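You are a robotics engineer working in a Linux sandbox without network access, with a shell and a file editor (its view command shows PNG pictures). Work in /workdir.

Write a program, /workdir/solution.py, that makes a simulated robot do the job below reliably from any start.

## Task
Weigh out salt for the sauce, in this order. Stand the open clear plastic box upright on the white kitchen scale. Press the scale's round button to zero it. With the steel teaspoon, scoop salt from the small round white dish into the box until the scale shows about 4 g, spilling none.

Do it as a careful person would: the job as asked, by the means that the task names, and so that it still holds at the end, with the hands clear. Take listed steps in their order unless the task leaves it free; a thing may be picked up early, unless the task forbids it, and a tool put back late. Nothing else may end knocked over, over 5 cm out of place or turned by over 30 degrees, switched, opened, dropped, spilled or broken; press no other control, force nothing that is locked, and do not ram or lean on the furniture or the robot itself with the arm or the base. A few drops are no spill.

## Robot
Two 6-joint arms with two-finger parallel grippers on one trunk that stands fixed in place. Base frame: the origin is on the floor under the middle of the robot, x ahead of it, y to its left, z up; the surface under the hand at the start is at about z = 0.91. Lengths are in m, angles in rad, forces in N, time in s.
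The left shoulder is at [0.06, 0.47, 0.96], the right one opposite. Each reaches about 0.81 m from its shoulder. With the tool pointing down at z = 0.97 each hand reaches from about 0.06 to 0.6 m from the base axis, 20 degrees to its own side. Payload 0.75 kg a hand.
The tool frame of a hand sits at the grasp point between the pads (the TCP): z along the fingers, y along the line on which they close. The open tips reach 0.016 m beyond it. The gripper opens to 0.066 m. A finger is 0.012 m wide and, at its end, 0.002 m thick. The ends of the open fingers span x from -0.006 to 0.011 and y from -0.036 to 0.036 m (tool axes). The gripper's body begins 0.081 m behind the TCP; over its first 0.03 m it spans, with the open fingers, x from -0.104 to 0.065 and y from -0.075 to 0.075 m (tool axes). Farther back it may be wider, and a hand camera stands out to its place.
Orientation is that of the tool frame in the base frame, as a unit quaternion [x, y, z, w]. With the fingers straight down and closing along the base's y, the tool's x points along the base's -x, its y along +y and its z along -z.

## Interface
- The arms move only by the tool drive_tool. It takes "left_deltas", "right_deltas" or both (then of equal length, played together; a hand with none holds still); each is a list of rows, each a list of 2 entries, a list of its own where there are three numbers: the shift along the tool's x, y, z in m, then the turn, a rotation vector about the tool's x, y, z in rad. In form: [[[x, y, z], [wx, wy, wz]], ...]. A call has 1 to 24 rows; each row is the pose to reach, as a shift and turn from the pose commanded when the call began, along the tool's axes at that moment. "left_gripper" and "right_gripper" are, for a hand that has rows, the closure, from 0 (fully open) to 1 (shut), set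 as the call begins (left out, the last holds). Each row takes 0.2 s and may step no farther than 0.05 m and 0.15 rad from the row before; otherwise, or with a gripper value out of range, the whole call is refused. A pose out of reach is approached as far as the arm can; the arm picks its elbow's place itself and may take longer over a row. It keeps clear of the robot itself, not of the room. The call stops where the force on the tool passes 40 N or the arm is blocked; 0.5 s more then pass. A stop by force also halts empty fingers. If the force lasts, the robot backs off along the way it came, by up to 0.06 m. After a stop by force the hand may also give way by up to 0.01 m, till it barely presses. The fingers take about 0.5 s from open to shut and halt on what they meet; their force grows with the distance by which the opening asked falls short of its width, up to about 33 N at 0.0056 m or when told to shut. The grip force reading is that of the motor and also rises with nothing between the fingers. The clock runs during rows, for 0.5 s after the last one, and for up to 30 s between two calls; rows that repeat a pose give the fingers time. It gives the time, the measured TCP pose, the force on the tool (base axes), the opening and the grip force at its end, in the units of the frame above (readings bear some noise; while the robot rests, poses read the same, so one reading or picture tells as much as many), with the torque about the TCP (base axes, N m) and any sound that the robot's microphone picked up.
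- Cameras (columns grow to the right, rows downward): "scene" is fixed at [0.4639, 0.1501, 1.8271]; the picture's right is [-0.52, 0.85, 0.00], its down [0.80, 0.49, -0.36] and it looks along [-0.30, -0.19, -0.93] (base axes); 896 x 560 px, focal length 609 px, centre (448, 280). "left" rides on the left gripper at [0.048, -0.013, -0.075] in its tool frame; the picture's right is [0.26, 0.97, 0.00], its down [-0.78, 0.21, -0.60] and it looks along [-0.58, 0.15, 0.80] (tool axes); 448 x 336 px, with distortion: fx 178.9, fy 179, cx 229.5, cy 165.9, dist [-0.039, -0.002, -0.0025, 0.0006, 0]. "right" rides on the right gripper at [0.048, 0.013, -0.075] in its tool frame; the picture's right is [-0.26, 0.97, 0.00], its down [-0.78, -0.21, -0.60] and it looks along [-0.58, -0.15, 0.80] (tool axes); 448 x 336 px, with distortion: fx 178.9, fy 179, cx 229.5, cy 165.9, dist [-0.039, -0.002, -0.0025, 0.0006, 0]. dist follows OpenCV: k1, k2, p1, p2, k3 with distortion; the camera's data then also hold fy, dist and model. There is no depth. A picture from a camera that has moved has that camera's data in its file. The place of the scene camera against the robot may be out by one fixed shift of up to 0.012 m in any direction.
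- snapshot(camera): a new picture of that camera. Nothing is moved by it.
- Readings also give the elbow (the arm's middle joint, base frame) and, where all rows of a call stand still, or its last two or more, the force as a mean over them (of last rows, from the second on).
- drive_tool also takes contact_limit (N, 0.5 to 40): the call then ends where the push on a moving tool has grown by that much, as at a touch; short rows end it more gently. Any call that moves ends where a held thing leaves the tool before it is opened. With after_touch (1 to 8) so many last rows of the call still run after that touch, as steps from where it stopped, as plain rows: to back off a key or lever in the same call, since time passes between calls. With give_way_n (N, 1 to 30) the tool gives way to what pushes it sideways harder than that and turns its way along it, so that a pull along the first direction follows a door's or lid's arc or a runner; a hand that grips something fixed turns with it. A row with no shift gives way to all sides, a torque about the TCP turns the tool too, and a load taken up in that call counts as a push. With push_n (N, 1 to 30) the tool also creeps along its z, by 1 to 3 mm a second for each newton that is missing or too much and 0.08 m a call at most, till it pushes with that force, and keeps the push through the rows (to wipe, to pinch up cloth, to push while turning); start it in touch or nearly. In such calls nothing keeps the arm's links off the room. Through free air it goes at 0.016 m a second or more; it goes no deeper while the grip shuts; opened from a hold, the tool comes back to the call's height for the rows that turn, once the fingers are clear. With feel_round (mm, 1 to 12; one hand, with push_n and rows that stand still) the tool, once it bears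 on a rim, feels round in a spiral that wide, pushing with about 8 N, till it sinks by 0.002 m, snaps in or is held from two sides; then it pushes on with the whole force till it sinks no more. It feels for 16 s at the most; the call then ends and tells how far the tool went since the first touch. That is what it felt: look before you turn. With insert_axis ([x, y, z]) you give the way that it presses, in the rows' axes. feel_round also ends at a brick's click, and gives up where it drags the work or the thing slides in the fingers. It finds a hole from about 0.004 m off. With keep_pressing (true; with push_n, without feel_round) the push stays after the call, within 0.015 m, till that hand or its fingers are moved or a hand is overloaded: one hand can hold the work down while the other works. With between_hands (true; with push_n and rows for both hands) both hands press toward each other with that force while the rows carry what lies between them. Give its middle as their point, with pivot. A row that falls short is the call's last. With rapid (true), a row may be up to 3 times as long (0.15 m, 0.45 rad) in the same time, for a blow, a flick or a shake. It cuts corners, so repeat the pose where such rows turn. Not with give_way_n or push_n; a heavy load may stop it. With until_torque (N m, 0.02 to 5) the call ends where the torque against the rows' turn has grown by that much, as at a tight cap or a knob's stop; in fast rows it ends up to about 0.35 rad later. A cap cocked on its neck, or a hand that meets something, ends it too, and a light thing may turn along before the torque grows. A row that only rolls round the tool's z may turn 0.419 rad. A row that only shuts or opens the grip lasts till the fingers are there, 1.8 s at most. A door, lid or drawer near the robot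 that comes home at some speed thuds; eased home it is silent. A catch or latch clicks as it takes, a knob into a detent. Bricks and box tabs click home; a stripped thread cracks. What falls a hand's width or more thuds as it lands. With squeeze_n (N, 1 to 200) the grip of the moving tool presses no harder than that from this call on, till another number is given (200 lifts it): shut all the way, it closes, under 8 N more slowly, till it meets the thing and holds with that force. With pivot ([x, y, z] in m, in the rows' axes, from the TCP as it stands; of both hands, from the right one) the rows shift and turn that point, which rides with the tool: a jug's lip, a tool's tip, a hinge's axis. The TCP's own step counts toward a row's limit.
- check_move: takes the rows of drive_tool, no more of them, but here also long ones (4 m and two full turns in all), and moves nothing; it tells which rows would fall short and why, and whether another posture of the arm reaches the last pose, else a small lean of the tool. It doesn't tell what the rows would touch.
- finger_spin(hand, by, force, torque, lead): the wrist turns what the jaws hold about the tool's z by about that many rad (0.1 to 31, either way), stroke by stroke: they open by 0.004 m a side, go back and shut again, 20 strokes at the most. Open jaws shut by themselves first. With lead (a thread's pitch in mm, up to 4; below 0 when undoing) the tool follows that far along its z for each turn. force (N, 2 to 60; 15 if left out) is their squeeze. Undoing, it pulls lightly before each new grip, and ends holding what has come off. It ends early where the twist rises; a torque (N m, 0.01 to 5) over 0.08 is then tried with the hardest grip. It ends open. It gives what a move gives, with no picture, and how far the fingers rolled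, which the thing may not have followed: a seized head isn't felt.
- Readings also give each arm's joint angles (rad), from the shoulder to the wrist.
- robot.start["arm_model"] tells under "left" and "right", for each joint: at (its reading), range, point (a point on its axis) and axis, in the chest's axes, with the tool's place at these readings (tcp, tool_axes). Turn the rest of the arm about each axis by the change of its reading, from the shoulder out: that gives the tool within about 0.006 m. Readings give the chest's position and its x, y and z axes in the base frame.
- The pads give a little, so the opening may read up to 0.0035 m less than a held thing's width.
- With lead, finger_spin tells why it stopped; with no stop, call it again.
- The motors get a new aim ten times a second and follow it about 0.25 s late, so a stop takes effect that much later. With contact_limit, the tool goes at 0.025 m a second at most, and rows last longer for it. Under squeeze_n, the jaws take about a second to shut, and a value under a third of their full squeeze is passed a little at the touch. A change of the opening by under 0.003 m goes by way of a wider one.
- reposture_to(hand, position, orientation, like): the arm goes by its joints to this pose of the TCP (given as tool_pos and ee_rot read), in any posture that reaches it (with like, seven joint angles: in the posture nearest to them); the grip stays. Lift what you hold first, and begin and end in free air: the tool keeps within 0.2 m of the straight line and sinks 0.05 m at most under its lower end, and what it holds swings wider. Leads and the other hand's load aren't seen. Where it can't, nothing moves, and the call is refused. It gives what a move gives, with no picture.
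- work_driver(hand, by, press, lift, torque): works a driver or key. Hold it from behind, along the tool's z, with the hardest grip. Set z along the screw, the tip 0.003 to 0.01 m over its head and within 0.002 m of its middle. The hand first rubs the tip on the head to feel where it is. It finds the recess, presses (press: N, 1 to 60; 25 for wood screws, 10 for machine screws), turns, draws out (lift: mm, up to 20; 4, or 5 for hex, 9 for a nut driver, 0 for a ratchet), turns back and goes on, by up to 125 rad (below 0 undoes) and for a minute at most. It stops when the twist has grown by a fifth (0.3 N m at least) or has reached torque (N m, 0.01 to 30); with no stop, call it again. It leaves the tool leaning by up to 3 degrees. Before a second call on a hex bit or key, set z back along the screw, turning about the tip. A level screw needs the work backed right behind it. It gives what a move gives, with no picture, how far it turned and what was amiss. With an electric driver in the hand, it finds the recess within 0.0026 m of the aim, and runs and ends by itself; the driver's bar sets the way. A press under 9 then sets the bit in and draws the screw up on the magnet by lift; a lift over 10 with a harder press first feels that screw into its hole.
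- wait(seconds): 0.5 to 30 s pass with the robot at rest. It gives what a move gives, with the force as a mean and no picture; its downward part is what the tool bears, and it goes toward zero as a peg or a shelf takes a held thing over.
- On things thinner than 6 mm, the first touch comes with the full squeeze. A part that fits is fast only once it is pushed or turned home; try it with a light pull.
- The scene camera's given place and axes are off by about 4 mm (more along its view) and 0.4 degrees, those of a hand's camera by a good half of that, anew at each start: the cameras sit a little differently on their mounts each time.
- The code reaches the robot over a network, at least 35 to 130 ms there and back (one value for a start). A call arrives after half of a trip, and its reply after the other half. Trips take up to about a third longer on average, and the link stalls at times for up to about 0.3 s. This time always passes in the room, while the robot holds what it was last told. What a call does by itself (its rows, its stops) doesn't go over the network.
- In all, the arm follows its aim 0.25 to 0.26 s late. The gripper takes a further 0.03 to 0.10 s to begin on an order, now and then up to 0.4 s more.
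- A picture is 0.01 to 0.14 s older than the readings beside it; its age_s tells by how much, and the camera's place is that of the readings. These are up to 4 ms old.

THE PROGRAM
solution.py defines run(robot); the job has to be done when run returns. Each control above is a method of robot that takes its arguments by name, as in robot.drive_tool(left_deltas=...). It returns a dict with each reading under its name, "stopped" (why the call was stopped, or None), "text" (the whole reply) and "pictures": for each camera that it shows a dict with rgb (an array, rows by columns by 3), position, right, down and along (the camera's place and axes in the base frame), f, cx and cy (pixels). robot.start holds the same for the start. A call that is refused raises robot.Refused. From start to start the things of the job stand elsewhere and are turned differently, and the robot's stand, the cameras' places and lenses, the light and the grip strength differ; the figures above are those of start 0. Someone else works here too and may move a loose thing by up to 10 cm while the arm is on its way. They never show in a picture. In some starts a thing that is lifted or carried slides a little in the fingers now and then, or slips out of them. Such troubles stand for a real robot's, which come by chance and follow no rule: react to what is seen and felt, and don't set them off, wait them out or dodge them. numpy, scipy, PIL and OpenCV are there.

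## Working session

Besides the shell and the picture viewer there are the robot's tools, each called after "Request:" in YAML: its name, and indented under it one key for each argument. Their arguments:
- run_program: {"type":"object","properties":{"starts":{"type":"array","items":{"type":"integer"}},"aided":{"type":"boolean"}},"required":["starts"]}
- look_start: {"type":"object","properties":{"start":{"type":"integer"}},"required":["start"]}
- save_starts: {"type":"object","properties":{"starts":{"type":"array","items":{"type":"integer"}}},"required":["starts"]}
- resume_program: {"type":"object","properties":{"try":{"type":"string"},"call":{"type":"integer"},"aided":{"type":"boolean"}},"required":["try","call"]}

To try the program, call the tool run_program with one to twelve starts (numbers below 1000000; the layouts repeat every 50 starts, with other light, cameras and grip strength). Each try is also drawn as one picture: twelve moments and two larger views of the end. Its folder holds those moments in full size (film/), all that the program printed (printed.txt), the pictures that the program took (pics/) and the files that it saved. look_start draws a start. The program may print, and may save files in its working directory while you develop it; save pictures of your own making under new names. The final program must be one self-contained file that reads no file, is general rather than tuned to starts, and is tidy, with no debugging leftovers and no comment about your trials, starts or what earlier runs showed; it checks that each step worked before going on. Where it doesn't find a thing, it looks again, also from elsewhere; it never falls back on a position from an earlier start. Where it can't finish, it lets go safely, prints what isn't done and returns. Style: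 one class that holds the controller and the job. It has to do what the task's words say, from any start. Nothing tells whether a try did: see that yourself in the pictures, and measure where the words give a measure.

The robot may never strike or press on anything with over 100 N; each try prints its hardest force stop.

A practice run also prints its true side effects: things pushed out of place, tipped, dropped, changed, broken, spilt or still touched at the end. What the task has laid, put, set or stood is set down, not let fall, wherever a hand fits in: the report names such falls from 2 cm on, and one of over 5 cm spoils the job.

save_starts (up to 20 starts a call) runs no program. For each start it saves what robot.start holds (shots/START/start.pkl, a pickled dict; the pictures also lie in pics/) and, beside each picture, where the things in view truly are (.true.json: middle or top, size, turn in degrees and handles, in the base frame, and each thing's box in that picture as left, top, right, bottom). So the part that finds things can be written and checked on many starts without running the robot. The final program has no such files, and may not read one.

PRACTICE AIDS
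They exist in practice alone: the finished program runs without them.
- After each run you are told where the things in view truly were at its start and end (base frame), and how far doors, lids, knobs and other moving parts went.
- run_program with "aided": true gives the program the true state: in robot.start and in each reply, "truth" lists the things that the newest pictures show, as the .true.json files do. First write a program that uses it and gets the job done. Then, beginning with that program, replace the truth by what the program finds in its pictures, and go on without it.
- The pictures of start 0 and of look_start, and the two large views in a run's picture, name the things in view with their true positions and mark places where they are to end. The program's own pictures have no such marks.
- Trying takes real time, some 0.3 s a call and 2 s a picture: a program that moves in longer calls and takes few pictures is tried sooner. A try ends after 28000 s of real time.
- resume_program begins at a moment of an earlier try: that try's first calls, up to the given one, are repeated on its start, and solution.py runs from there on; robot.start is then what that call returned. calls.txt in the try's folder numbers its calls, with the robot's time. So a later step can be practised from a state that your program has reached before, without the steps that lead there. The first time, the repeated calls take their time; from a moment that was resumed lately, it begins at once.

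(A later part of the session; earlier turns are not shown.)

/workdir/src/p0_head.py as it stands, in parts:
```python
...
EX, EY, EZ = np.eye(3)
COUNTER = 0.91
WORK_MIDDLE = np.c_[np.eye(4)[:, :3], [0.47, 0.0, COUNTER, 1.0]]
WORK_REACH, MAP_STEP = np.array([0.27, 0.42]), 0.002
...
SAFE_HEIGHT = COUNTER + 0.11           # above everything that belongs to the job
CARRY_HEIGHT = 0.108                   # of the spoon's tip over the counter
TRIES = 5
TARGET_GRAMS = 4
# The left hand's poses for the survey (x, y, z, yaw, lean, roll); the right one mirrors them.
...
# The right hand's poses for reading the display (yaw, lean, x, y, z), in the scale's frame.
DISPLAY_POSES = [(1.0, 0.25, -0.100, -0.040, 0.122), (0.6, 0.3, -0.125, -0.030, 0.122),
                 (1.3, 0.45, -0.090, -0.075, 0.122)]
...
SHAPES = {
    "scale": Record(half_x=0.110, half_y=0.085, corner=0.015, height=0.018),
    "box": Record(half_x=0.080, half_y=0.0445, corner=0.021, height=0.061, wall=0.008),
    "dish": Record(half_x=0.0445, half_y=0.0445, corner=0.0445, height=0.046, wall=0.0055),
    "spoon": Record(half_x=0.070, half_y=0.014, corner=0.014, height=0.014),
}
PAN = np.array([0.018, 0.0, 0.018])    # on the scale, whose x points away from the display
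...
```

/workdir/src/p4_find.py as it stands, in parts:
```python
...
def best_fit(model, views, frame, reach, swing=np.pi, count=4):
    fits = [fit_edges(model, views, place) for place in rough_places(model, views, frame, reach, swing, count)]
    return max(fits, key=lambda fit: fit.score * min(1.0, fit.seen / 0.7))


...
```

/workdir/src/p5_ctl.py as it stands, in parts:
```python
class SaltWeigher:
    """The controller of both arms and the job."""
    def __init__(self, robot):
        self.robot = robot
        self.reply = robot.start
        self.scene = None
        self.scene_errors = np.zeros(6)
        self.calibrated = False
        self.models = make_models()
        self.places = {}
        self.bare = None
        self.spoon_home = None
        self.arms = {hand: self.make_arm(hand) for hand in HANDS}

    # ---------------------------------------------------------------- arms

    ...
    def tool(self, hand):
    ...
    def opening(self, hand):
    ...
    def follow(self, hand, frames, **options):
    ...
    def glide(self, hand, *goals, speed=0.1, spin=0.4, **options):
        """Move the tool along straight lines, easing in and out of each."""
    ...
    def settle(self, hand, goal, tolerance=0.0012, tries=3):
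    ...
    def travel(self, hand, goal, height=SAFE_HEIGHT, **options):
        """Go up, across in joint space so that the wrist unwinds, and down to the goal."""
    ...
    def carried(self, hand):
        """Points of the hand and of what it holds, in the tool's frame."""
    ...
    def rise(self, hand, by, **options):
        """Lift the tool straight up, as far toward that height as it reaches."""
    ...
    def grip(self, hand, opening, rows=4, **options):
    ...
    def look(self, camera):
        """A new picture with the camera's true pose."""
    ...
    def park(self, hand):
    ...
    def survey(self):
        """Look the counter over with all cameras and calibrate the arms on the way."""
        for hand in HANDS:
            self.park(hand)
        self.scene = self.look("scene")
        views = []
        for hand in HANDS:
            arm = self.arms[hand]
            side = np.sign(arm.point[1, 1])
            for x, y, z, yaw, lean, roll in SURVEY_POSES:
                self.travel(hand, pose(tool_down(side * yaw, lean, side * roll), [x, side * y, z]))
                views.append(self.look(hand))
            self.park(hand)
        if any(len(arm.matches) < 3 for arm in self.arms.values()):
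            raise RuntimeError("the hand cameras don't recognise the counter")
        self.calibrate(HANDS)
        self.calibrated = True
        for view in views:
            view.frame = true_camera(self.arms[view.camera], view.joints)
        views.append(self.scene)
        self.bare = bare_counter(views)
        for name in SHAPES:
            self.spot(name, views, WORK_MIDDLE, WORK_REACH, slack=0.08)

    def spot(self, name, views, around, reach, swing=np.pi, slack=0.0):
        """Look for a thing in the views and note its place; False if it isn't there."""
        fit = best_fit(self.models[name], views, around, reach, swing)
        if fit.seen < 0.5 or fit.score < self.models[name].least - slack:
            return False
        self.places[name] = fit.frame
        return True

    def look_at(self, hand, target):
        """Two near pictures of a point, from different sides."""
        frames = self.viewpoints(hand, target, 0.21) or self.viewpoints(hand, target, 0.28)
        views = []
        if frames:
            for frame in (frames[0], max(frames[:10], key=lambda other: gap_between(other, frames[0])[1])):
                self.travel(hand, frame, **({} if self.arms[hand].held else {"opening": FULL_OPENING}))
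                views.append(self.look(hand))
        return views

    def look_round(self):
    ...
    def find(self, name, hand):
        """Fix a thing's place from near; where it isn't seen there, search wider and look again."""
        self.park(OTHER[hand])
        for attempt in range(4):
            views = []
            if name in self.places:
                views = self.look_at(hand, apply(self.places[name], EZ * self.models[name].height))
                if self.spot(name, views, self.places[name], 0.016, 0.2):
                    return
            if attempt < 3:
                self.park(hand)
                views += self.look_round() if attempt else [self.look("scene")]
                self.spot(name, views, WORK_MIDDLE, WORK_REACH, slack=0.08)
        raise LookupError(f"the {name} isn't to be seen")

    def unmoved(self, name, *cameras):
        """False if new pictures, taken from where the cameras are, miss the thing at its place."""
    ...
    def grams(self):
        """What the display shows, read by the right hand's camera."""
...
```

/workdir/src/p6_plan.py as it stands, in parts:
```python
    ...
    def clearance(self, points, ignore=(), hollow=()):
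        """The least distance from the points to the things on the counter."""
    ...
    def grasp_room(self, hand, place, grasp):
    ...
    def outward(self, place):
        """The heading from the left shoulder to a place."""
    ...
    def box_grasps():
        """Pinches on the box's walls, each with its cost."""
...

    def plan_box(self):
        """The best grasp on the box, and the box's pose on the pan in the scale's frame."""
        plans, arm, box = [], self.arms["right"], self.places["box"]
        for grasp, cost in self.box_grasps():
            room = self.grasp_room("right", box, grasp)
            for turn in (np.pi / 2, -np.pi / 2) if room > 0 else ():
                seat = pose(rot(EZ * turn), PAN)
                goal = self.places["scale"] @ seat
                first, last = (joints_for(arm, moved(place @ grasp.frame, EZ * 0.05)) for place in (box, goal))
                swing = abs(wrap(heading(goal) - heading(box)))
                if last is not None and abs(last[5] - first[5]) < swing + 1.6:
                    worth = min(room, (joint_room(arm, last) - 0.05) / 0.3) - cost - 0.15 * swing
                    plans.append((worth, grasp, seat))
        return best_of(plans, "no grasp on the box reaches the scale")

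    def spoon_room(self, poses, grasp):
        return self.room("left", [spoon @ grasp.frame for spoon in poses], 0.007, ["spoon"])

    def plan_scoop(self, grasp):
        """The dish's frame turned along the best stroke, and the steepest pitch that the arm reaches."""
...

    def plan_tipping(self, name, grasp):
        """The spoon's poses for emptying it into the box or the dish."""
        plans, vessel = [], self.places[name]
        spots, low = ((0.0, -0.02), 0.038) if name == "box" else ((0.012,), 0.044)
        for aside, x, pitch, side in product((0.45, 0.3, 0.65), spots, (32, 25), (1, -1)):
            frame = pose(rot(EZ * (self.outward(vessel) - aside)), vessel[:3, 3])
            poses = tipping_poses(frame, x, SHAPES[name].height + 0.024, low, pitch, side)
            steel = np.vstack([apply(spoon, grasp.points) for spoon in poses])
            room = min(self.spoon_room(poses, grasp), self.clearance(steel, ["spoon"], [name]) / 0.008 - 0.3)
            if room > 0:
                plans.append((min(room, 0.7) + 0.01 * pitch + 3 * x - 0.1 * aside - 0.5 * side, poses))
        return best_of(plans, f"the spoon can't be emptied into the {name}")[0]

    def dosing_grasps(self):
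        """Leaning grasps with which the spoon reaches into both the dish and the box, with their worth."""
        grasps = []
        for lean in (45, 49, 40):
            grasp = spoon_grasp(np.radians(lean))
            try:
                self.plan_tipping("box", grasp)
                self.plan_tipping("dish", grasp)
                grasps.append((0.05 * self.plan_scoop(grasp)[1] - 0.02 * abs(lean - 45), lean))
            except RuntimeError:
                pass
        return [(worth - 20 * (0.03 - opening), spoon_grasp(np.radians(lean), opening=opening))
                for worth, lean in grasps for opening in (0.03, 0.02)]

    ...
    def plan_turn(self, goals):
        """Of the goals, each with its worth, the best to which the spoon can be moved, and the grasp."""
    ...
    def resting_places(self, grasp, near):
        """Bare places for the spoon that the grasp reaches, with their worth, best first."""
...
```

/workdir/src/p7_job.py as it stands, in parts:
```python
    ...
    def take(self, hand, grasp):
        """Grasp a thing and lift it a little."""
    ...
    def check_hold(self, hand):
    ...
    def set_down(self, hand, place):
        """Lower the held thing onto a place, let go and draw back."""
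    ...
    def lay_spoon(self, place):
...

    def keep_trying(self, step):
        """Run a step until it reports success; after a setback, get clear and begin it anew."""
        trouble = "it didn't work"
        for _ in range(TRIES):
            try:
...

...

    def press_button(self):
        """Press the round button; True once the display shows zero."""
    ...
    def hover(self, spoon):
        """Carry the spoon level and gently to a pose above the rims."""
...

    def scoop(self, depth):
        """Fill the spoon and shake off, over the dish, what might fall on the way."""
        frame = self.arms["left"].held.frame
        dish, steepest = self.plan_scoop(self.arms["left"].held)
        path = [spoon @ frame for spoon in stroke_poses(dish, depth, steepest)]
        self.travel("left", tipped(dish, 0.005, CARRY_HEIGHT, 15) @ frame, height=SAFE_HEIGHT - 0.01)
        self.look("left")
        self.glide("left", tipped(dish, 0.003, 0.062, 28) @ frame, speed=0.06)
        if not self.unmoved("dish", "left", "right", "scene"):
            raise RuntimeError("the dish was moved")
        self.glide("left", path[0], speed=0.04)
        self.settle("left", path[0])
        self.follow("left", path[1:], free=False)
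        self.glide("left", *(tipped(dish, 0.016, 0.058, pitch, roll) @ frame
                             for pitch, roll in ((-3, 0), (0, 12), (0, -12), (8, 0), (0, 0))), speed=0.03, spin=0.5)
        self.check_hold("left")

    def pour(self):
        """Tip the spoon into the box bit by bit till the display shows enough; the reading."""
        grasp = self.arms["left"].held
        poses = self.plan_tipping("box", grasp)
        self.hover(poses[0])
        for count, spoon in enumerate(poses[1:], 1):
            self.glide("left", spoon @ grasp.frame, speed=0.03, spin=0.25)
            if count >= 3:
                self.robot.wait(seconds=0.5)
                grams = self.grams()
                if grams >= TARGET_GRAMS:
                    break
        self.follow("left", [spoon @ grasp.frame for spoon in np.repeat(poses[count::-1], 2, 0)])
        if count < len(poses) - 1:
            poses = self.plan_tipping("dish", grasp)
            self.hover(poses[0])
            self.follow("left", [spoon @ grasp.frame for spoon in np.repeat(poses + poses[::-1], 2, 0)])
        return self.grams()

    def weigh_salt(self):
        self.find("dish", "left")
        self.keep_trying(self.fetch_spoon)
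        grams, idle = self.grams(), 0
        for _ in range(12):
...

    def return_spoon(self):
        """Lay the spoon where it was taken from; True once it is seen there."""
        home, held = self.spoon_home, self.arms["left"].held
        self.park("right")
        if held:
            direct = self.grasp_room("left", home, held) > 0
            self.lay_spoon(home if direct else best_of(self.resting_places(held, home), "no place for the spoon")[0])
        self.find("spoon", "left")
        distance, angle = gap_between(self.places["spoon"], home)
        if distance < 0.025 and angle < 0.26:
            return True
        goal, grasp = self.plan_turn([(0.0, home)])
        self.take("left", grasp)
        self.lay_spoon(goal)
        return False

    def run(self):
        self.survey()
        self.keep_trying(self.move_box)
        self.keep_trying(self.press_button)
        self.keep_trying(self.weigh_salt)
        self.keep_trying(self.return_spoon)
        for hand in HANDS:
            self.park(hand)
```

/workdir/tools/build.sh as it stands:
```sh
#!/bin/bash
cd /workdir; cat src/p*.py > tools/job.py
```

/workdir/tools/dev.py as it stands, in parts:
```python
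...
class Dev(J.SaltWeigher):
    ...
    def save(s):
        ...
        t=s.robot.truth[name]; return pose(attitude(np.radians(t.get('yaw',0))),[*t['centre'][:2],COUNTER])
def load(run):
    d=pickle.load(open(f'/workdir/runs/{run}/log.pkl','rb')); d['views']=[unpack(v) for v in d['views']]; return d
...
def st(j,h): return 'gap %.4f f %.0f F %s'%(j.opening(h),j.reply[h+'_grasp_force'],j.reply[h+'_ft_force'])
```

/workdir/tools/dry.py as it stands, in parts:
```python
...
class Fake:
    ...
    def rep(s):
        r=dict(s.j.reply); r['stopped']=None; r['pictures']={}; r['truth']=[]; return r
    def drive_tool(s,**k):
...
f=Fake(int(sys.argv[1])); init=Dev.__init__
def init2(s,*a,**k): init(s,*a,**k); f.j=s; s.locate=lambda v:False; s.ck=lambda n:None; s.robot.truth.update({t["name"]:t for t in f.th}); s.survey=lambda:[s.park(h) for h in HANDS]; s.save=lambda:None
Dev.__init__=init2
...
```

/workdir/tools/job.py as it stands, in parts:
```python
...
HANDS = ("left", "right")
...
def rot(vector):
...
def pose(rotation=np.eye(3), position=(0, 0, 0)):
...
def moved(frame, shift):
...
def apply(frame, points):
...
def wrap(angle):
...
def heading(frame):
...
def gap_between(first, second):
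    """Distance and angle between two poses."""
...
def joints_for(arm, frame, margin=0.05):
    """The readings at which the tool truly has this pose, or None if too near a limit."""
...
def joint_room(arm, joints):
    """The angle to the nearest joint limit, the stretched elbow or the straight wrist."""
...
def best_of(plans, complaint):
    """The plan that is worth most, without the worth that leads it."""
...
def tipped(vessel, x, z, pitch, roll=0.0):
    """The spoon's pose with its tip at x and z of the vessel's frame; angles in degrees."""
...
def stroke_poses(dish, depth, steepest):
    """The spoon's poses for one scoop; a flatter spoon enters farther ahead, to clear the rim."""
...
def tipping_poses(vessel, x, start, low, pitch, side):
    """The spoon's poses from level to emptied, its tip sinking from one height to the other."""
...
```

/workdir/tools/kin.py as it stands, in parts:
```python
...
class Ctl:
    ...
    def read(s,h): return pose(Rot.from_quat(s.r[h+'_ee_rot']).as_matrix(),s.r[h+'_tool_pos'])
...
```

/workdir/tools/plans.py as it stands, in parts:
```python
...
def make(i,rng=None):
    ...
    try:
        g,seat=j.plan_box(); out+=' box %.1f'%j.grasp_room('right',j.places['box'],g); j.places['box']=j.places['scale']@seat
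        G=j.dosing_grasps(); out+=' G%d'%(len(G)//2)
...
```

```bash
cd /workdir && python3 - <<'E'
import re
p='src/p0_head.py'; s=open(p).read()
a=s.index('DISPLAY_POSES = '); b=s.index('\n\n',a)
s=s[:a]+'''DISPLAY_POSES = [(0.15, 0.4, -0.100, -0.085, 0.090), (0.0, 0.4, -0.120, -0.090, 0.120),
                 (1.3, 0.45, -0.090, -0.075, 0.122)]'''+s[b:]
s=s.replace('TRIES = 5\n','')
open(p,'w').write(s)

p='src/p6_plan.py'; s=open(p).read()
a=s.index('    def plan_box(self):'); b=s.index('    def spoon_room')
s=s[:a]+'''    def plan_seat(self, grasp, start):
        """The box's best pose on the pan for this grasp, coming from the start, and its worth."""
        plans, arm = [], self.arms["right"]
        for turn in (np.pi / 2, -np.pi / 2):
            seat = self.places["scale"] @ pose(rot(EZ * turn), PAN)
            first, last = (joints_for(arm, moved(place @ grasp.frame, EZ * 0.04)) for place in (start, seat))
            swing = abs(wrap(heading(seat) - heading(start)))
            if last is not None:
                unwinds = first is None or abs(last[5] - first[5]) > swing + 1.6
                plans.append((min(1.0, (joint_room(arm, last) - 0.05) / 0.3) - 0.15 * swing - 2 * unwinds, seat))
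        return max(plans, key=lambda plan: plan[0], default=(None, None))

    def plan_box(self):
        """The best grasp on the box that also sets it on the pan."""
        plans = []
        for grasp, cost in self.box_grasps():
            room = self.grasp_room("right", self.places["box"], grasp)
            worth = self.plan_seat(grasp, self.places["box"])[0] if room > 0 else None
            if worth is not None:
                plans.append((worth + room - cost, grasp))
        return best_of(plans, "no grasp on the box reaches the scale")[0]

'''+s[b:]
a=s.index('    def plan_tipping(self'); b=s.index('    def dosing_grasps')
s=s[:a]+'''    def plan_tipping(self, name, grasp):
        """The spoon's poses for emptying it into the dish, or into the box away from the display."""
        plans, vessel = [], self.places[name]
        if name == "box":
            spots = list(product((0.0, -0.02), (0.038, 0.05), (-1,)))
        else:
            spots = list(product((0.012,), (0.044, 0.05), (-1, 1)))
        for aside, pitch, (x, low, side) in product((0.45, 0.3, 0.15, 0.65), (32, 25, 18), spots):
            frame = pose(rot(EZ * (self.outward(vessel) - aside)), vessel[:3, 3])
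            poses = tipping_poses(frame, x, SHAPES[name].height + 0.024, low, pitch, side)
            room = self.spoon_room(poses[::3], grasp)
            if room > 0:
                steel = np.vstack([apply(spoon, grasp.points) for spoon in poses])
                room = min(room, self.clearance(steel, ["spoon"], [name]) / 0.008 - 0.3)
            if room > 0:
                plans.append((min(room, 0.7) + 0.01 * pitch + 3 * x - 8 * low - 0.1 * abs(aside - 0.4), poses))
        return best_of(plans, f"the spoon can't be emptied into the {name}")[0]

'''+s[b:]
open(p,'w').write(s)

p='src/p5_ctl.py'; s=open(p).read()
s=s.replace('''        self.spoon_home = None
''','''        self.spoon_home = None
        self.spoon_loaded = False
        self.weights = [0]
''')
s=s.replace('''        for name in SHAPES:
            self.spot(name, views, WORK_MIDDLE, WORK_REACH, slack=0.08)

    def spot(self, name, views, around, reach, swing=np.pi, slack=0.0):
        """Look for a thing in the views and note its place; False if it isn't there."""
        fit = best_fit(self.models[name], views, around, reach, swing)
        if fit.seen < 0.5 or fit.score < self.models[name].least - slack:
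            return False
        self.places[name] = fit.frame
        return True
''','''        for name in SHAPES:
            self.search(name, views)
        return True

    def note(self, name, fit, slack=0.0):
        """Keep a thing's fitted place if the fit is sure enough, and tell whether it is."""
        if fit.seen < 0.5 or fit.score < self.models[name].least - slack:
            return False
        self.places[name] = fit.frame
        if name == "scale":
            self.models["box"].backdrop = fit.frame
        return True

    def search(self, name, views):
        """Look for a thing all over the work area, and for the box on the pan too."""
        areas = [(WORK_MIDDLE, WORK_REACH)]
        if name == "box" and "scale" in self.places:
            areas.append((self.places["scale"] @ pose(position=PAN), 0.07))
        fits = [best_fit(self.models[name], views, *area) for area in areas]
        self.note(name, max(fits, key=sureness), slack=0.08)
''')
s=s.replace('''                if self.spot(name, views, self.places[name], 0.016, 0.2):
''','''                if self.note(name, best_fit(self.models[name], views, self.places[name], 0.016, 0.2)):
''')
s=s.replace('''                self.spot(name, views, WORK_MIDDLE, WORK_REACH, slack=0.08)
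''','''                self.search(name, views)
''')
open(p,'w').write(s)

p='src/p4_find.py'; s=open(p).read()
s=s.replace('''    return max(fits, key=lambda fit: fit.score * min(1.0, fit.seen / 0.7))
''','''    return max(fits, key=sureness)


def sureness(fit):
    return fit.score * min(1.0, fit.seen / 0.7)
''')
open(p,'w').write(s)

p='src/p7_job.py'; s=open(p).read()
a=s.index('    def keep_trying'); b=s.index('    def press_button')
s=s[:a]+'''    def keep_trying(self, step, rounds=6):
        """Run a step until it reports success; after a setback, get clear and begin it anew."""
        trouble = "it didn't work"
        for _ in range(rounds):
            try:
                if step():
                    return
            except (RuntimeError, self.robot.Refused) as setback:
                trouble = str(setback)
                print("Trying again:", trouble)
                self.get_clear()
        raise LookupError(trouble)

    def get_clear(self):
        """Note what the hands have lost, and lift them off whatever they are close to."""
        for hand, arm in self.arms.items():
            if self.opening(hand) < 0.0015:
                arm.held = None
            if not arm.held and self.opening(hand) < 0.015:
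                self.grip(hand, 0.02)
            lowest = apply(self.tool(hand), self.carried(hand))[:, 2].min()
            if lowest < COUNTER + (0.03 if arm.held and arm.held.name == "box" else 0.07):
                self.rise(hand, 0.03 if arm.held else 0.06)

    # ------------------------------------------------------------- the job

    def box_on_pan(self):
        offset = apply(inv(self.places["scale"]), self.places["box"][:3, 3]) - PAN
        turn = heading(self.places["box"]) - heading(self.places["scale"])
        return abs(offset[2]) < 0.005 and norm(offset) < 0.016 and abs(np.cos(turn)) < 0.25

    def move_box(self):
        """Stand the box on the pan; True once it is seen and weighed there."""
        arm = self.arms["right"]
        self.find("scale", "left" if arm.held else "right")
        if not arm.held:
            self.find("box", "right")
            if self.box_on_pan():
                return self.grams() > 20
            self.take("right", self.plan_box())
        worth, seat = self.plan_seat(arm.held, self.tool("right") @ inv(arm.held.frame))
        if seat is None:
            raise LookupError("the scale is out of reach")
        above = moved(seat @ arm.held.frame, EZ * 0.032)
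        if worth > -1:
            self.glide("right", above, speed=0.08, spin=0.5)
        else:
            self.travel("right", above, height=COUNTER + 0.05)
        self.check_hold("right")
        if not self.unmoved("scale", "right", "scene"):
            raise RuntimeError("the scale was moved")
        self.set_down("right", seat)
        self.find("box", "right")
        return self.box_on_pan() and self.grams() > 20

'''+s[b:]
a=s.index('    def scoop(self'); b=s.index('    def return_spoon')
s=s[:a]+'''    def scoop(self, depth):
        """Fill the spoon and shake off, over the dish, what might fall on the way."""
        frame = self.arms["left"].held.frame
        dish, steepest = self.plan_scoop(self.arms["left"].held)
        path = [spoon @ frame for spoon in stroke_poses(dish, depth, steepest)]
        self.travel("left", tipped(dish, 0.005, CARRY_HEIGHT, 15) @ frame, height=SAFE_HEIGHT - 0.01)
        self.look("left")
        self.glide("left", tipped(dish, 0.003, 0.062, 28) @ frame, speed=0.06)
        if not self.unmoved("dish", "left", "right", "scene"):
            self.find("dish", "left")
            raise RuntimeError("the dish was moved")
        self.glide("left", path[0], speed=0.04)
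        self.settle("left", path[0])
        self.spoon_loaded = True
        self.follow("left", path[1:], free=False)
        self.glide("left", *(tipped(dish, 0.016, 0.058, pitch, roll) @ frame
                             for pitch, roll in ((-3, 0), (0, 12), (0, -12), (8, 0), (0, 0))), speed=0.03, spin=0.5)
        self.check_hold("left")

    def pour(self):
        """Tip the spoon into the box bit by bit, till it is empty or the display shows enough."""
        grasp = self.arms["left"].held
        poses = self.plan_tipping("box", grasp)
        self.hover(poses[0])
        if not self.unmoved("box", "left", "right", "scene"):
            self.put_salt_back()
            self.find("scale", "right")
            self.find("box", "right")
            raise RuntimeError("the box was moved")
        for count, spoon in enumerate(poses[1:], 1):
            self.glide("left", spoon @ grasp.frame, speed=0.03, spin=0.25)
            if count >= 3 and self.weights[-1] >= TARGET_GRAMS - 2 and self.grams() >= TARGET_GRAMS:
                break
        self.spoon_loaded = count < len(poses) - 1
        self.follow("left", [spoon @ grasp.frame for spoon in np.repeat(poses[count::-1], 2, 0)])

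    def put_salt_back(self):
        """Empty into the dish what is left on the spoon."""
        grasp = self.arms["left"].held
        if grasp and self.spoon_loaded:
            poses = self.plan_tipping("dish", grasp)
            self.hover(poses[0])
            self.follow("left", [spoon @ grasp.frame for spoon in np.repeat(poses + poses[::-1], 2, 0)])
        self.spoon_loaded = False

    def add_salt(self):
        """Bring one spoonful, the smaller the less is missing; True once the display shows enough."""
        self.put_salt_back()
        self.weights.append(self.grams())
        missing, repeats = TARGET_GRAMS - self.weights[-1], self.weights.count(self.weights[-1])
        print("grams", self.weights[-1])
        if missing <= 0:
            return True
        if not self.arms["left"].held:
            self.find("dish", "left")
            self.keep_trying(self.fetch_spoon)
        self.scoop(min({1: 0.0115, 2: 0.014}.get(missing, 0.016) + 0.001 * (repeats - 1), 0.018))
        self.pour()
        return False

'''+s[b:]
a=s.index('    def return_spoon')
s=s[:a]+'''    def return_spoon(self):
        """Lay the spoon where it was taken from; True once it is seen there."""
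        home, held = self.spoon_home, self.arms["left"].held
        self.put_salt_back()
        self.park("right")
        if held:
            direct = self.grasp_room("left", home, held) > 0
            self.lay_spoon(home if direct else best_of(self.resting_places(held, home), "no place for the spoon")[0])
        self.find("spoon", "left")
        distance, angle = gap_between(self.places["spoon"], home)
        if distance < 0.025 and angle < 0.26:
            return True
        goal, grasp = self.plan_turn([(0.0, home)])
        self.take("left", grasp)
        self.lay_spoon(goal)
        return False

    def clear_hands(self):
        """Set down whatever is still held, where it was taken from, and draw both hands back."""
        for hand, arm in self.arms.items():
            if arm.held:
                place = self.places[arm.held.name]
                self.travel(hand, moved(place @ arm.held.frame, EZ * 0.04), height=COUNTER + 0.05)
                self.set_down(hand, place)
            self.park(hand)
        return True

    def attempt(self, steps):
        """Do the steps in their order, and say which are left undone."""
        for number, (_, step, rounds) in enumerate(steps):
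            try:
                self.keep_trying(step, rounds)
            except (LookupError, RuntimeError, self.robot.Refused) as trouble:
                print(f"Not done ({trouble}):", ", ".join(name for name, _, _ in steps[number:]))
                return

    def run(self):
        self.attempt([("finding the things", self.survey, 2),
                      ("standing the box on the scale", self.move_box, 6),
                      ("zeroing the scale", self.press_button, 5),
                      ("weighing out the salt", self.add_salt, 18)])
        if self.spoon_home is not None:
            self.attempt([("laying the spoon back", self.return_spoon, 6)])
        self.attempt([("clearing the hands", self.clear_hands, 3)])


def run(robot):
    SaltWeigher(robot).run()
'''
open(p,'w').write(s)

p='tools/plans.py'; s=open(p).read()
s=s.replace("g,seat=j.plan_box();","g=j.plan_box(); w,seat=j.plan_seat(g,j.places['box']); out+=' w%.1f'%w;").replace("j.places['box']=j.places['scale']@seat","j.places['box']=seat")
open(p,'w').write(s)
E
tools/build.sh && python3 tools/plans.py 1 | cut -c1-170
```

```text
 0 w0.9 box 1.0 G3 al-26 ln40 rl0 op30 steep 40 pour h-1.25 p32 s-1 room 1.0 arms 43 64 28 3s
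 1 w0.8 box 1.0 G3 al-26 ln45 rl0 op30 steep 40 pour h-1.40 p32 s-1 room 0.8 arms 55 77 37 3s
 2 w0.9 box 1.0 G3 al-26 ln45 rl0 op30 steep 40 pour h-1.40 p32 s-1 room 0.8 arms 55 76 37 3s
 3 w0.9 box 1.0 G3 al-26 ln45 rl0 op30 TURN al-12 ln-34 rl-9 op30 0.9 d0.13 a48 steep 40 pour h-0.98 p25 s-1 room 1.0 arms 32 37 27 4s
 4 w0.8 box 1.0 G3 al-26 ln45 rl0 op30 steep 40 pour h-1.40 p32 s-1 room 0.8 arms 55 77 37 3s
 5 w0.9 box 1.0 G3 al-26 ln40 rl0 op30 steep 40 pour h-1.25 p32 s-1 room 1.0 arms 43 64 28 3s
 6 w0.8 box 1.0 G3 al-26 ln45 rl0 op30 TURN al-12 ln-0 rl-11 op30 1.0 d0.11 a113 steep 40 pour h-1.40 p32 s-1 room 0.8 arms 55 77 37 4s
 7 w0.8 box 0.9 G3 al-26 ln40 rl0 op30 steep 40 pour h-1.35 p32 s-1 room 1.0 arms 46 70 32 4s
 8 w0.8 box 1.0 G3 al-26 ln45 rl0 op30 TURN al-12 ln-17 rl0 op18 1.0 d0.09 a151 steep 40 pour h-1.04 p32 s-1 room 1.0 arms 39 44 21 3s
 9 w0.8 box 1.0 G3 al-26 ln40 rl0 op30 steep 40 pour h-1.25 p32 s-1 room 1.0 arms 43 64 28 3s
10 w0.8 box 1.0 G3 al-26 ln40 rl0 op30 steep 40 pour h-1.25 p32 s-1 room 1.0 arms 43 64 28 3s
11 w0.9 box 1.0 G3 al-26 ln40 rl0 op30 steep 40 pour h-1.25 p32 s-1 room 1.0 arms 43 64 28 3s
12 w1.0 box 1.0 G3 al-26 ln45 rl0 op30 TURN al-12 ln0 rl0 op30 1.0 d0.06 a46 steep 40 pour h-1.40 p32 s-1 room 0.8 arms 55 77 37 3s
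13 w0.9 box 1.0 G3 al-26 ln45 rl0 op30 steep 40 pour h-1.14 p32 s-1 room 1.0 arms 45 58 26 2s
14 w0.9 box 1.0 G3 al-26 ln40 rl0 op30 steep 40 pour h-1.25 p32 s-1 room 1.0 arms 43 64 28 3s
15 w0.9 box 1.0 G3 al-26 ln45 rl0 op30 steep 40 pour h-1.14 p32 s-1 room 0.9 arms 45 58 26 3s
16 w0.8 box 1.0 G3 al-26 ln45 rl0 op30 TURN al-12 ln-17 rl11 op30 1.0 d0.11 a85 steep 40 pour h-1.35 p32 s-1 room 1.0 arms 53 73 34 4s
17 w1.0 box 1.0 G3 al-26 ln49 rl0 op30 steep 40 pour h-1.23 p25 s-1 room 0.8 arms 70 75 45 2s
18 w0.8 box 1.0 G3 al-26 ln45 rl0 op30 TURN al-12 ln0 rl0 op30 1.0 d0.02 a128 steep 40 pour h-0.98 p25 s-1 room 1.0 arms 32 37 27 3s
19 w0.9 box 1.0 G3 al-26 ln45 rl0 op30 steep 40 pour h-1.40 p32 s-1 room 0.8 arms 55 77 37 3s
20 w0.8 box 1.0 G3 al-26 ln45 rl0 op30 TURN al-12 ln0 rl0 op30 1.0 d0.03 a43 steep 40 pour h-1.35 p32 s-1 room 1.0 arms 54 73 35 4s
21 w1.0 box 1.0 G3 al-26 ln45 rl0 op30 steep 40 pour h-1.28 p32 s-1 room 1.0 arms 51 69 32 3s
22 w0.9 box 1.0 G3 al-26 ln45 rl0 op30 steep 40 pour h-1.35 p32 s-1 room 1.0 arms 53 73 35 4s
23 w0.8 box 1.0 G3 al-26 ln45 rl0 op30 TURN al-12 ln0 rl0 op30 1.0 d0.05 a24 steep 40 pour h-1.40 p32 s-1 room 0.9 arms 55 77 37 5s
24 w0.9 box 1.0 G3 al-26 ln45 rl0 op30 steep 40 pour h-1.14 p32 s-1 room 0.9 arms 45 58 26 2s
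25 w0.8 box 1.0 G3 al-26 ln45 rl0 op30 steep 40 pour h-1.08 p25 s-1 room 1.0 arms 45 50 33 2s
26 w0.8 box 1.0 G3 al-26 ln40 rl0 op30 steep 40 pour h-1.13 p32 s-1 room 1.0 arms 38 49 24 3s
27 w0.8 box 1.0 G3 al-26 ln40 rl0 op30 steep 40 pour h-1.25 p32 s-1 room 1.0 arms 43 64 28 3s
28 w0.8 box 1.0 G3 al-26 ln45 rl0 op30 TURN al-12 ln0 rl0 op30 1.0 d0.04 a109 steep 40 pour h-1.14 p32 s-1 room 1.0 arms 45 58 25 3s
29 w0.9 box 1.0 G3 al-26 ln45 rl0 op30 TURN al-12 ln0 rl0 op30 1.0 d0.06 a87 steep 40 pour h-0.98 p25 s-1 room 1.0 arms 32 37 27 3s
30 w1.0 box 1.0 G3 al-26 ln45 rl0 op30 TURN al-12 ln0 rl0 op30 1.0 d0.05 a170 steep 40 pour h-1.40 p32 s-1 room 0.9 arms 55 77 37 3s
31 w0.9 box 1.0 G3 al-26 ln45 rl0 op30 steep 40 pour h-1.08 p25 s-1 room 1.0 arms 45 50 33 2s
32 w0.9 box 1.0 G3 al-26 ln40 rl0 op30 steep 40 pour h-1.25 p32 s-1 room 1.0 arms 43 64 28 2s
33 w0.9 box 1.0 G3 al-26 ln45 rl0 op30 steep 40 pour h-1.40 p32 s-1 room 0.9 arms 55 77 37 2s
34 w0.8 box 1.0 G3 al-26 ln45 rl0 op30 steep 40 pour h-1.40 p32 s-1 room 0.9 arms 55 77 37 2s
```

```bash
cd /workdir && python3 - <<'E'
p='tools/dev.py'; s=open(p).read()
s=s.replace('''def load(run):''','''def note(*a):
    with open('notes.txt','a') as f: print(*a,file=f)
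TRUE={'box':'food box','scale':'kitchen scale','dish':'salt dish','spoon':'teaspoon'}
class Job(Dev):
    "the real job, with tags, notes and checkpoints"
    count=0
    def say(s,*a): note('%4d %5.0fs'%(s.robot.n,s.reply['t']),*a)
    def note(s,name,fit,slack=0.0):
        ok=super().note(name,fit,slack); t=s.robot.truth.get(TRUE[name])
        s.say('  fit',name,'score %.2f seen %.2f'%(fit.score,fit.seen),np.round(fit.frame[:3,3],4),'%.0f'%np.degrees(heading(fit.frame)),ok,t and (t['centre'],t.get('yaw'),t.get('tilt'))); return ok
    def unmoved(s,name,*cams):
        old=J.best_fit; got=[]
        def spy(*a): got.append(old(*a)); return got[-1]
        J.best_fit=spy
        try: ok=super().unmoved(name,*cams)
        finally: J.best_fit=old
        f=got[-1]; s.say('  unmoved',name,ok,'score %.2f seen %.2f'%(f.score,f.seen),'d %.1f'%(1000*gap_between(f.frame,s.places[name])[0])); return ok
    def grams(s):
        g=super().grams(); s.say('  grams',g); return g
    def check_hold(s,h):
        a=s.arms[h]; t=s.robot.truth.get(TRUE[a.held.name]); s.say('  hold',st(s,h)); super().check_hold(h)
    def get_clear(s):
        import traceback; s.say('SETBACK',traceback.format_exc(limit=-3).strip().replace('\\n',' | ')[-330:]); super().get_clear()
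def _wrap(name,ck):
    f=getattr(J.SaltWeigher,name)
    def g(s,*a,**k):
        old=s.tag; s.tag=name+(' '+a[0] if a and isinstance(a[0],str) else '')
        if ck:
            s.count+=1; pickle.dump((s.robot.n,s.robot.truth,{k:v for k,v in s.__dict__.items() if k not in('robot','views')}),open(f'ck_{s.robot.n}_{name}.pkl','wb'))
        s.say(s.tag,*[x for x in a if isinstance(x,float)],'view',len(s.views))
        try: return f(s,*a,**k)
        finally: s.tag=old
    setattr(Job,name,g)
for _n in ('move_box','press_button','fetch_spoon','add_salt','return_spoon'): _wrap(_n,True)
for _n in ('survey','find','take','set_down','scoop','pour','put_salt_back','look_round','lay_spoon','clear_hands'): _wrap(_n,False)
def load(run):''')
open(p,'w').write(s)
p='tools/dry.py'; s=open(p).read()
a=s.index('def init2')
s=s[:a]+'''import plans
def init2(s,*a,**k):
    init(s,*a,**k); f.j=s; s.locate=lambda v:False; s.robot.truth.update({t["name"]:t for t in f.th}); s.save=lambda:None
    m=plans.make(int(sys.argv[1])); G=iter([80,0,0,2,2,2,2,2,2,2,2,2,2,2,3,3,3,3,4,4,4,4,4])
    def survey(): s.places=m.places; s.bare=m.bare; [s.park(h) for h in HANDS]; return True
    s.survey=survey; s.note=lambda *a,**k:True; s.unmoved=lambda *a:True; J.read_grams=lambda *a:next(G)
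Dev.__init__=init2
os.makedirs('/workdir/tmp/dry',exist_ok=True); os.chdir('/workdir/tmp/dry'); os.system('rm -f *')
runpy.run_path('/workdir/solution.py')['run'](f)
'''
s=s.replace("r['truth']=[]; return r","r['truth']=[]; r['text']='click'; return r")
open(p,'w').write(s)
E
cat > solution.py <<'E'
import sys; sys.path.insert(0,'/workdir/tools')
from dev import *
def run(robot):
    j=Job(robot)
    try: j.run()
    finally: j.save()
E
time python3 tools/dry.py 6; cut -c1-150 tmp/dry/notes.txt | tail -90
```

```text
Traceback (most recent call last):
  File "/workdir/tools/dry.py", line 41, in <module>
    runpy.run_path('/workdir/solution.py')['run'](f)
    ~~~~~~~~~~~~~~~~~~~~~~~~~~~~~~~~~~~~~~~~~~~~~^^^
  File "/workdir/solution.py", line 5, in run
    try: j.run()
         ~~~~~^^
  File "/workdir/tools/job.py", line 1377, in run
    self.attempt([("finding the things", self.survey, 2),
    ~~~~~~~~~~~~^^^^^^^^^^^^^^^^^^^^^^^^^^^^^^^^^^^^^^^^^
  File "/workdir/tools/job.py", line 1371, in attempt
    self.keep_trying(step, rounds)
    ~~~~~~~~~~~~~~~~^^^^^^^^^^^^^^
  File "/workdir/tools/job.py", line 1183, in keep_trying
    if step():
       ~~~~^^
  File "/workdir/tools/dev.py", line 70, in g
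    s.count+=1; pickle.dump((s.robot.n,s.robot.truth,{k:v for k,v in s.__dict__.items() if k not in('robot','views')}),open(f'ck_{s.robot.n}_{name}.pkl','wb'))
                ~~~~~~~~~~~^^^^^^^^^^^^^^^^^^^^^^^^^^^^^^^^^^^^^^^^^^^^^^^^^^^^^^^^^^^^^^^^^^^^^^^^^^^^^^^^^^^^^^^^^^^^^^^^^^^^^^^^^^^^^^^^^^^^^^^^^^^^^^^^^^^^
AttributeError: Can't get local object 'init2.<locals>.<lambda>'

real	0m0.747s
user	0m0.779s
sys	0m0.109s
cut: tmp/dry/notes.txt: No such file or directory
```

```bash
cd /workdir && python3 - <<'E'
p='tools/dev.py'; s=open(p).read()
s=s.replace('''    def get_clear(s):
''','''    def keep_trying(s,*a):
        try: return super().keep_trying(*a)
        except Exception:
            import traceback; s.say('GAVE UP',traceback.format_exc(limit=-3).strip().replace('\\n',' | ')[-400:]); raise
    def get_clear(s):
''')
open(p,'w').write(s)
p='tools/dry.py'; s=open(p).read()
s=s.replace("Dev.__init__=init2\n","Dev.__init__=init2; pickle.dump=lambda *a:None\n")
open(p,'w').write(s)
E
time python3 tools/dry.py 6; cut -c1-150 tmp/dry/notes.txt | grep -v 'grams\|hold' | tail -90
```

```text
grams 0
grams 2
grams 3
grams 4
   2     0s move_box view 0
   2     0s find scale view 0
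   6     0s find box view 2
  10     0s take right view 4
  18     0s set_down right view 4
  22     0s find box view 4
  28     0s press_button view 7
  35     0s add_salt view 8
  35     0s put_salt_back view 8
  36     0s find dish view 9
  42     0s fetch_spoon view 11
  42     0s find spoon view 11
  46     0s take left view 13
  52     0s lay_spoon view 13
  54     0s set_down left view 13
  58     0s fetch_spoon view 13
  58     0s find spoon view 13
  63     0s take left view 15
  70     0s scoop 0.017 view 15
  77     0s pour view 16
  92     0s add_salt view 16
  92     0s put_salt_back view 16
  95     0s scoop 0.014 view 17
 101     0s pour view 18
 126     0s add_salt view 28
 126     0s put_salt_back view 28
 127     0s scoop 0.0115 view 29
 133     0s pour view 30
 145     0s add_salt view 34
 145     0s put_salt_back view 34
 150     0s return_spoon view 35
 150     0s put_salt_back view 35
 152     0s lay_spoon view 35
 153     0s set_down left view 35
 157     0s find spoon view 35
 161     0s take left view 37
 168     0s lay_spoon view 37
 170     0s set_down left view 37
 174     0s return_spoon view 37
 174     0s put_salt_back view 37
 174     0s find spoon view 37
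 178     0s clear_hands view 39
real	0m12.302s
user	0m12.373s
sys	0m0.120s
```

```bash
cd /workdir && sed -i 's/self.weights = \[0\]/self.weights = []/' src/p5_ctl.py && sed -i '/print("grams"/d' src/p7_job.py && tools/build.sh
```

```text
(no output)
```

Request:
run_program:
  starts: [0,1,3,6]
  aided: true

```text
start 0: the program ran to its end; ended at 381 s after 151 calls; force stops 0; side effects: none; picture: runs/012_start0/film.png
truly, at the start (base frame, m): food box middle [0.308, -0.23, 0.94], turned 69.0 degrees; kitchen scale pan top [0.418, -0.03, 0.928], turned -90.0 degrees; kitchen scale tare button middle [0.314, -0.085, 0.929], slid to -0.0 (shut 0.0, open 0.002); teaspoon middle [0.357, 0.225, 0.917], turned 169.0 degrees; salt dish middle [0.341, 0.123, 0.933], turned 97.0 degrees; kitchen scale middle [0.4, -0.03, 0.919], turned -90.0 degrees; top sink unit drawer middle [0.475, -0.08, 0.788], slid to 0.0 (shut 0.0, open 0.475); dish brush middle [0.648, -0.13, 0.93], turned -85.0 degrees
truly, at the end (base frame, m): food box middle [0.367, -0.021, 0.958], turned 89.0 degrees; kitchen scale pan top [0.418, -0.03, 0.928], turned -90.0 degrees; kitchen scale tare button middle [0.314, -0.085, 0.929], slid to -0.0 (shut 0.0, open 0.002); teaspoon middle [0.357, 0.225, 0.917], turned 169.0 degrees; salt dish middle [0.341, 0.123, 0.933], turned 97.0 degrees
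truly, parts that move: kitchen scale tare button slides from 0 (shut) to 2 (open) mm: -0 at the start, -0 to -0 on the way, -0 at the end; top sink unit drawer slides from 0 (shut) to 475 (open) mm: 0 at the start, 0 to 0 on the way, 0 at the end; tap lever turns from 0 (shut) to 40 (open) degrees: 0 at the start, 0 to 0 on the way, 0 at the end; tap spout turns from 0 (shut) to 60 (open) degrees: 0 at the start, 0 to 0 on the way, 0 at the end
Not done (the box isn't to be seen): standing the box on the scale, zeroing the scale, weighing out the salt

start 1: the program ran to its end; ended at 386 s after 157 calls; force stops 0; side effects: none; picture: runs/012_start1/film.png
truly, at the start (base frame, m): food box middle [0.329, -0.247, 0.94], turned -155.0 degrees; kitchen scale pan top [0.418, -0.03, 0.928], turned -90.0 degrees; kitchen scale tare button middle [0.314, -0.085, 0.929], slid to -0.0 (shut 0.0, open 0.002); teaspoon middle [0.46, 0.264, 0.918], turned -143.0 degrees; salt dish middle [0.278, 0.141, 0.933], turned -74.0 degrees; kitchen scale middle [0.4, -0.03, 0.919], turned -90.0 degrees; top sink unit drawer middle [0.475, -0.08, 0.788], slid to 0.0 (shut 0.0, open 0.475); dish brush middle [0.648, -0.13, 0.93], turned -85.0 degrees
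truly, at the end (base frame, m): food box middle [0.416, -0.029, 0.958], turned -89.0 degrees; kitchen scale pan top [0.418, -0.03, 0.928], turned -90.0 degrees; kitchen scale tare button middle [0.314, -0.085, 0.929], slid to -0.0 (shut 0.0, open 0.002); teaspoon middle [0.46, 0.264, 0.918], turned -143.0 degrees; salt dish middle [0.278, 0.141, 0.933], turned -74.0 degrees
truly, parts that move: kitchen scale tare button slides from 0 (shut) to 2 (open) mm: -0 at the start, -0 to -0 on the way, -0 at the end; top sink unit drawer slides from 0 (shut) to 475 (open) mm: 0 at the start, 0 to 0 on the way, 0 at the end; tap spout turns from 0 (shut) to 60 (open) degrees: 0 at the start, 0 to 0 on the way, 0 at the end; tap lever turns from 0 (shut) to 40 (open) degrees: 0 at the start, 0 to 0 on the way, 0 at the end
Not done (the box isn't to be seen): standing the box on the scale, zeroing the scale, weighing out the salt

start 3: the program ran to its end; ended at 387 s after 157 calls; force stops 0; side effects: none; picture: runs/012_start3/film.png
truly, at the start (base frame, m): food box middle [0.57, -0.244, 0.94], turned 130.0 degrees; kitchen scale pan top [0.518, -0.03, 0.928], turned -90.0 degrees; kitchen scale tare button middle [0.414, -0.085, 0.929], slid to -0.0 (shut 0.0, open 0.002); teaspoon middle [0.619, 0.24, 0.917], turned 76.0 degrees; salt dish middle [0.52, 0.12, 0.933], turned 80.0 degrees; kitchen scale middle [0.5, -0.03, 0.919], turned -90.0 degrees
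truly, at the end (base frame, m): food box middle [0.519, -0.03, 0.958], turned 90.0 degrees; kitchen scale pan top [0.518, -0.03, 0.928], turned -90.0 degrees; kitchen scale tare button middle [0.414, -0.085, 0.929], slid to -0.0 (shut 0.0, open 0.002); teaspoon middle [0.619, 0.24, 0.917], turned 76.0 degrees; salt dish middle [0.52, 0.12, 0.933], turned 80.0 degrees
truly, parts that move: kitchen scale tare button slides from 0 (shut) to 2 (open) mm: -0 at the start, -0 to -0 on the way, -0 at the end; top sink unit drawer slides from 0 (shut) to 475 (open) mm: 0 at the start, 0 to 0 on the way, 0 at the end; tap spout turns from 0 (shut) to 60 (open) degrees: 0 at the start, 0 to 0 on the way, 0 at the end; tap lever turns from 0 (shut) to 40 (open) degrees: 0 at the start, 0 to 0 on the way, 0 at the end
Not done (the box isn't to be seen): standing the box on the scale, zeroing the scale, weighing out the salt

start 6: the program ran to its end; ended at 396 s after 156 calls; force stops 0; side effects: none; picture: runs/012_start6/film.png
truly, at the start (base frame, m): food box middle [0.453, -0.277, 0.94], turned -31.0 degrees; kitchen scale pan top [0.418, -0.03, 0.928], turned -90.0 degrees; kitchen scale tare button middle [0.314, -0.085, 0.929], slid to -0.0 (shut 0.0, open 0.002); teaspoon middle [0.291, 0.149, 0.917], turned 110.0 degrees; salt dish middle [0.387, 0.142, 0.933], turned 88.0 degrees; kitchen scale middle [0.4, -0.03, 0.919], turned -90.0 degrees; top sink unit drawer middle [0.475, -0.08, 0.788], slid to 0.0 (shut 0.0, open 0.475); dish brush middle [0.648, -0.13, 0.93], turned -85.0 degrees
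truly, at the end (base frame, m): food box middle [0.418, -0.028, 0.958], turned -90.0 degrees; kitchen scale pan top [0.418, -0.03, 0.928], turned -90.0 degrees; kitchen scale tare button middle [0.314, -0.085, 0.929], slid to -0.0 (shut 0.0, open 0.002); teaspoon middle [0.291, 0.149, 0.917], turned 110.0 degrees; salt dish middle [0.387, 0.142, 0.933], turned 88.0 degrees
truly, parts that move: kitchen scale tare button slides from 0 (shut) to 2 (open) mm: -0 at the start, -0 to -0 on the way, -0 at the end; top sink unit drawer slides from 0 (shut) to 475 (open) mm: 0 at the start, 0 to 0 on the way, 0 at the end; tap lever turns from 0 (shut) to 40 (open) degrees: 0 at the start, 0 to 0 on the way, 0 at the end; tap spout turns from 0 (shut) to 60 (open) degrees: 0 at the start, 0 to 0 on the way, 0 at the end
Not done (the box isn't to be seen): standing the box on the scale, zeroing the scale, weighing out the salt
```

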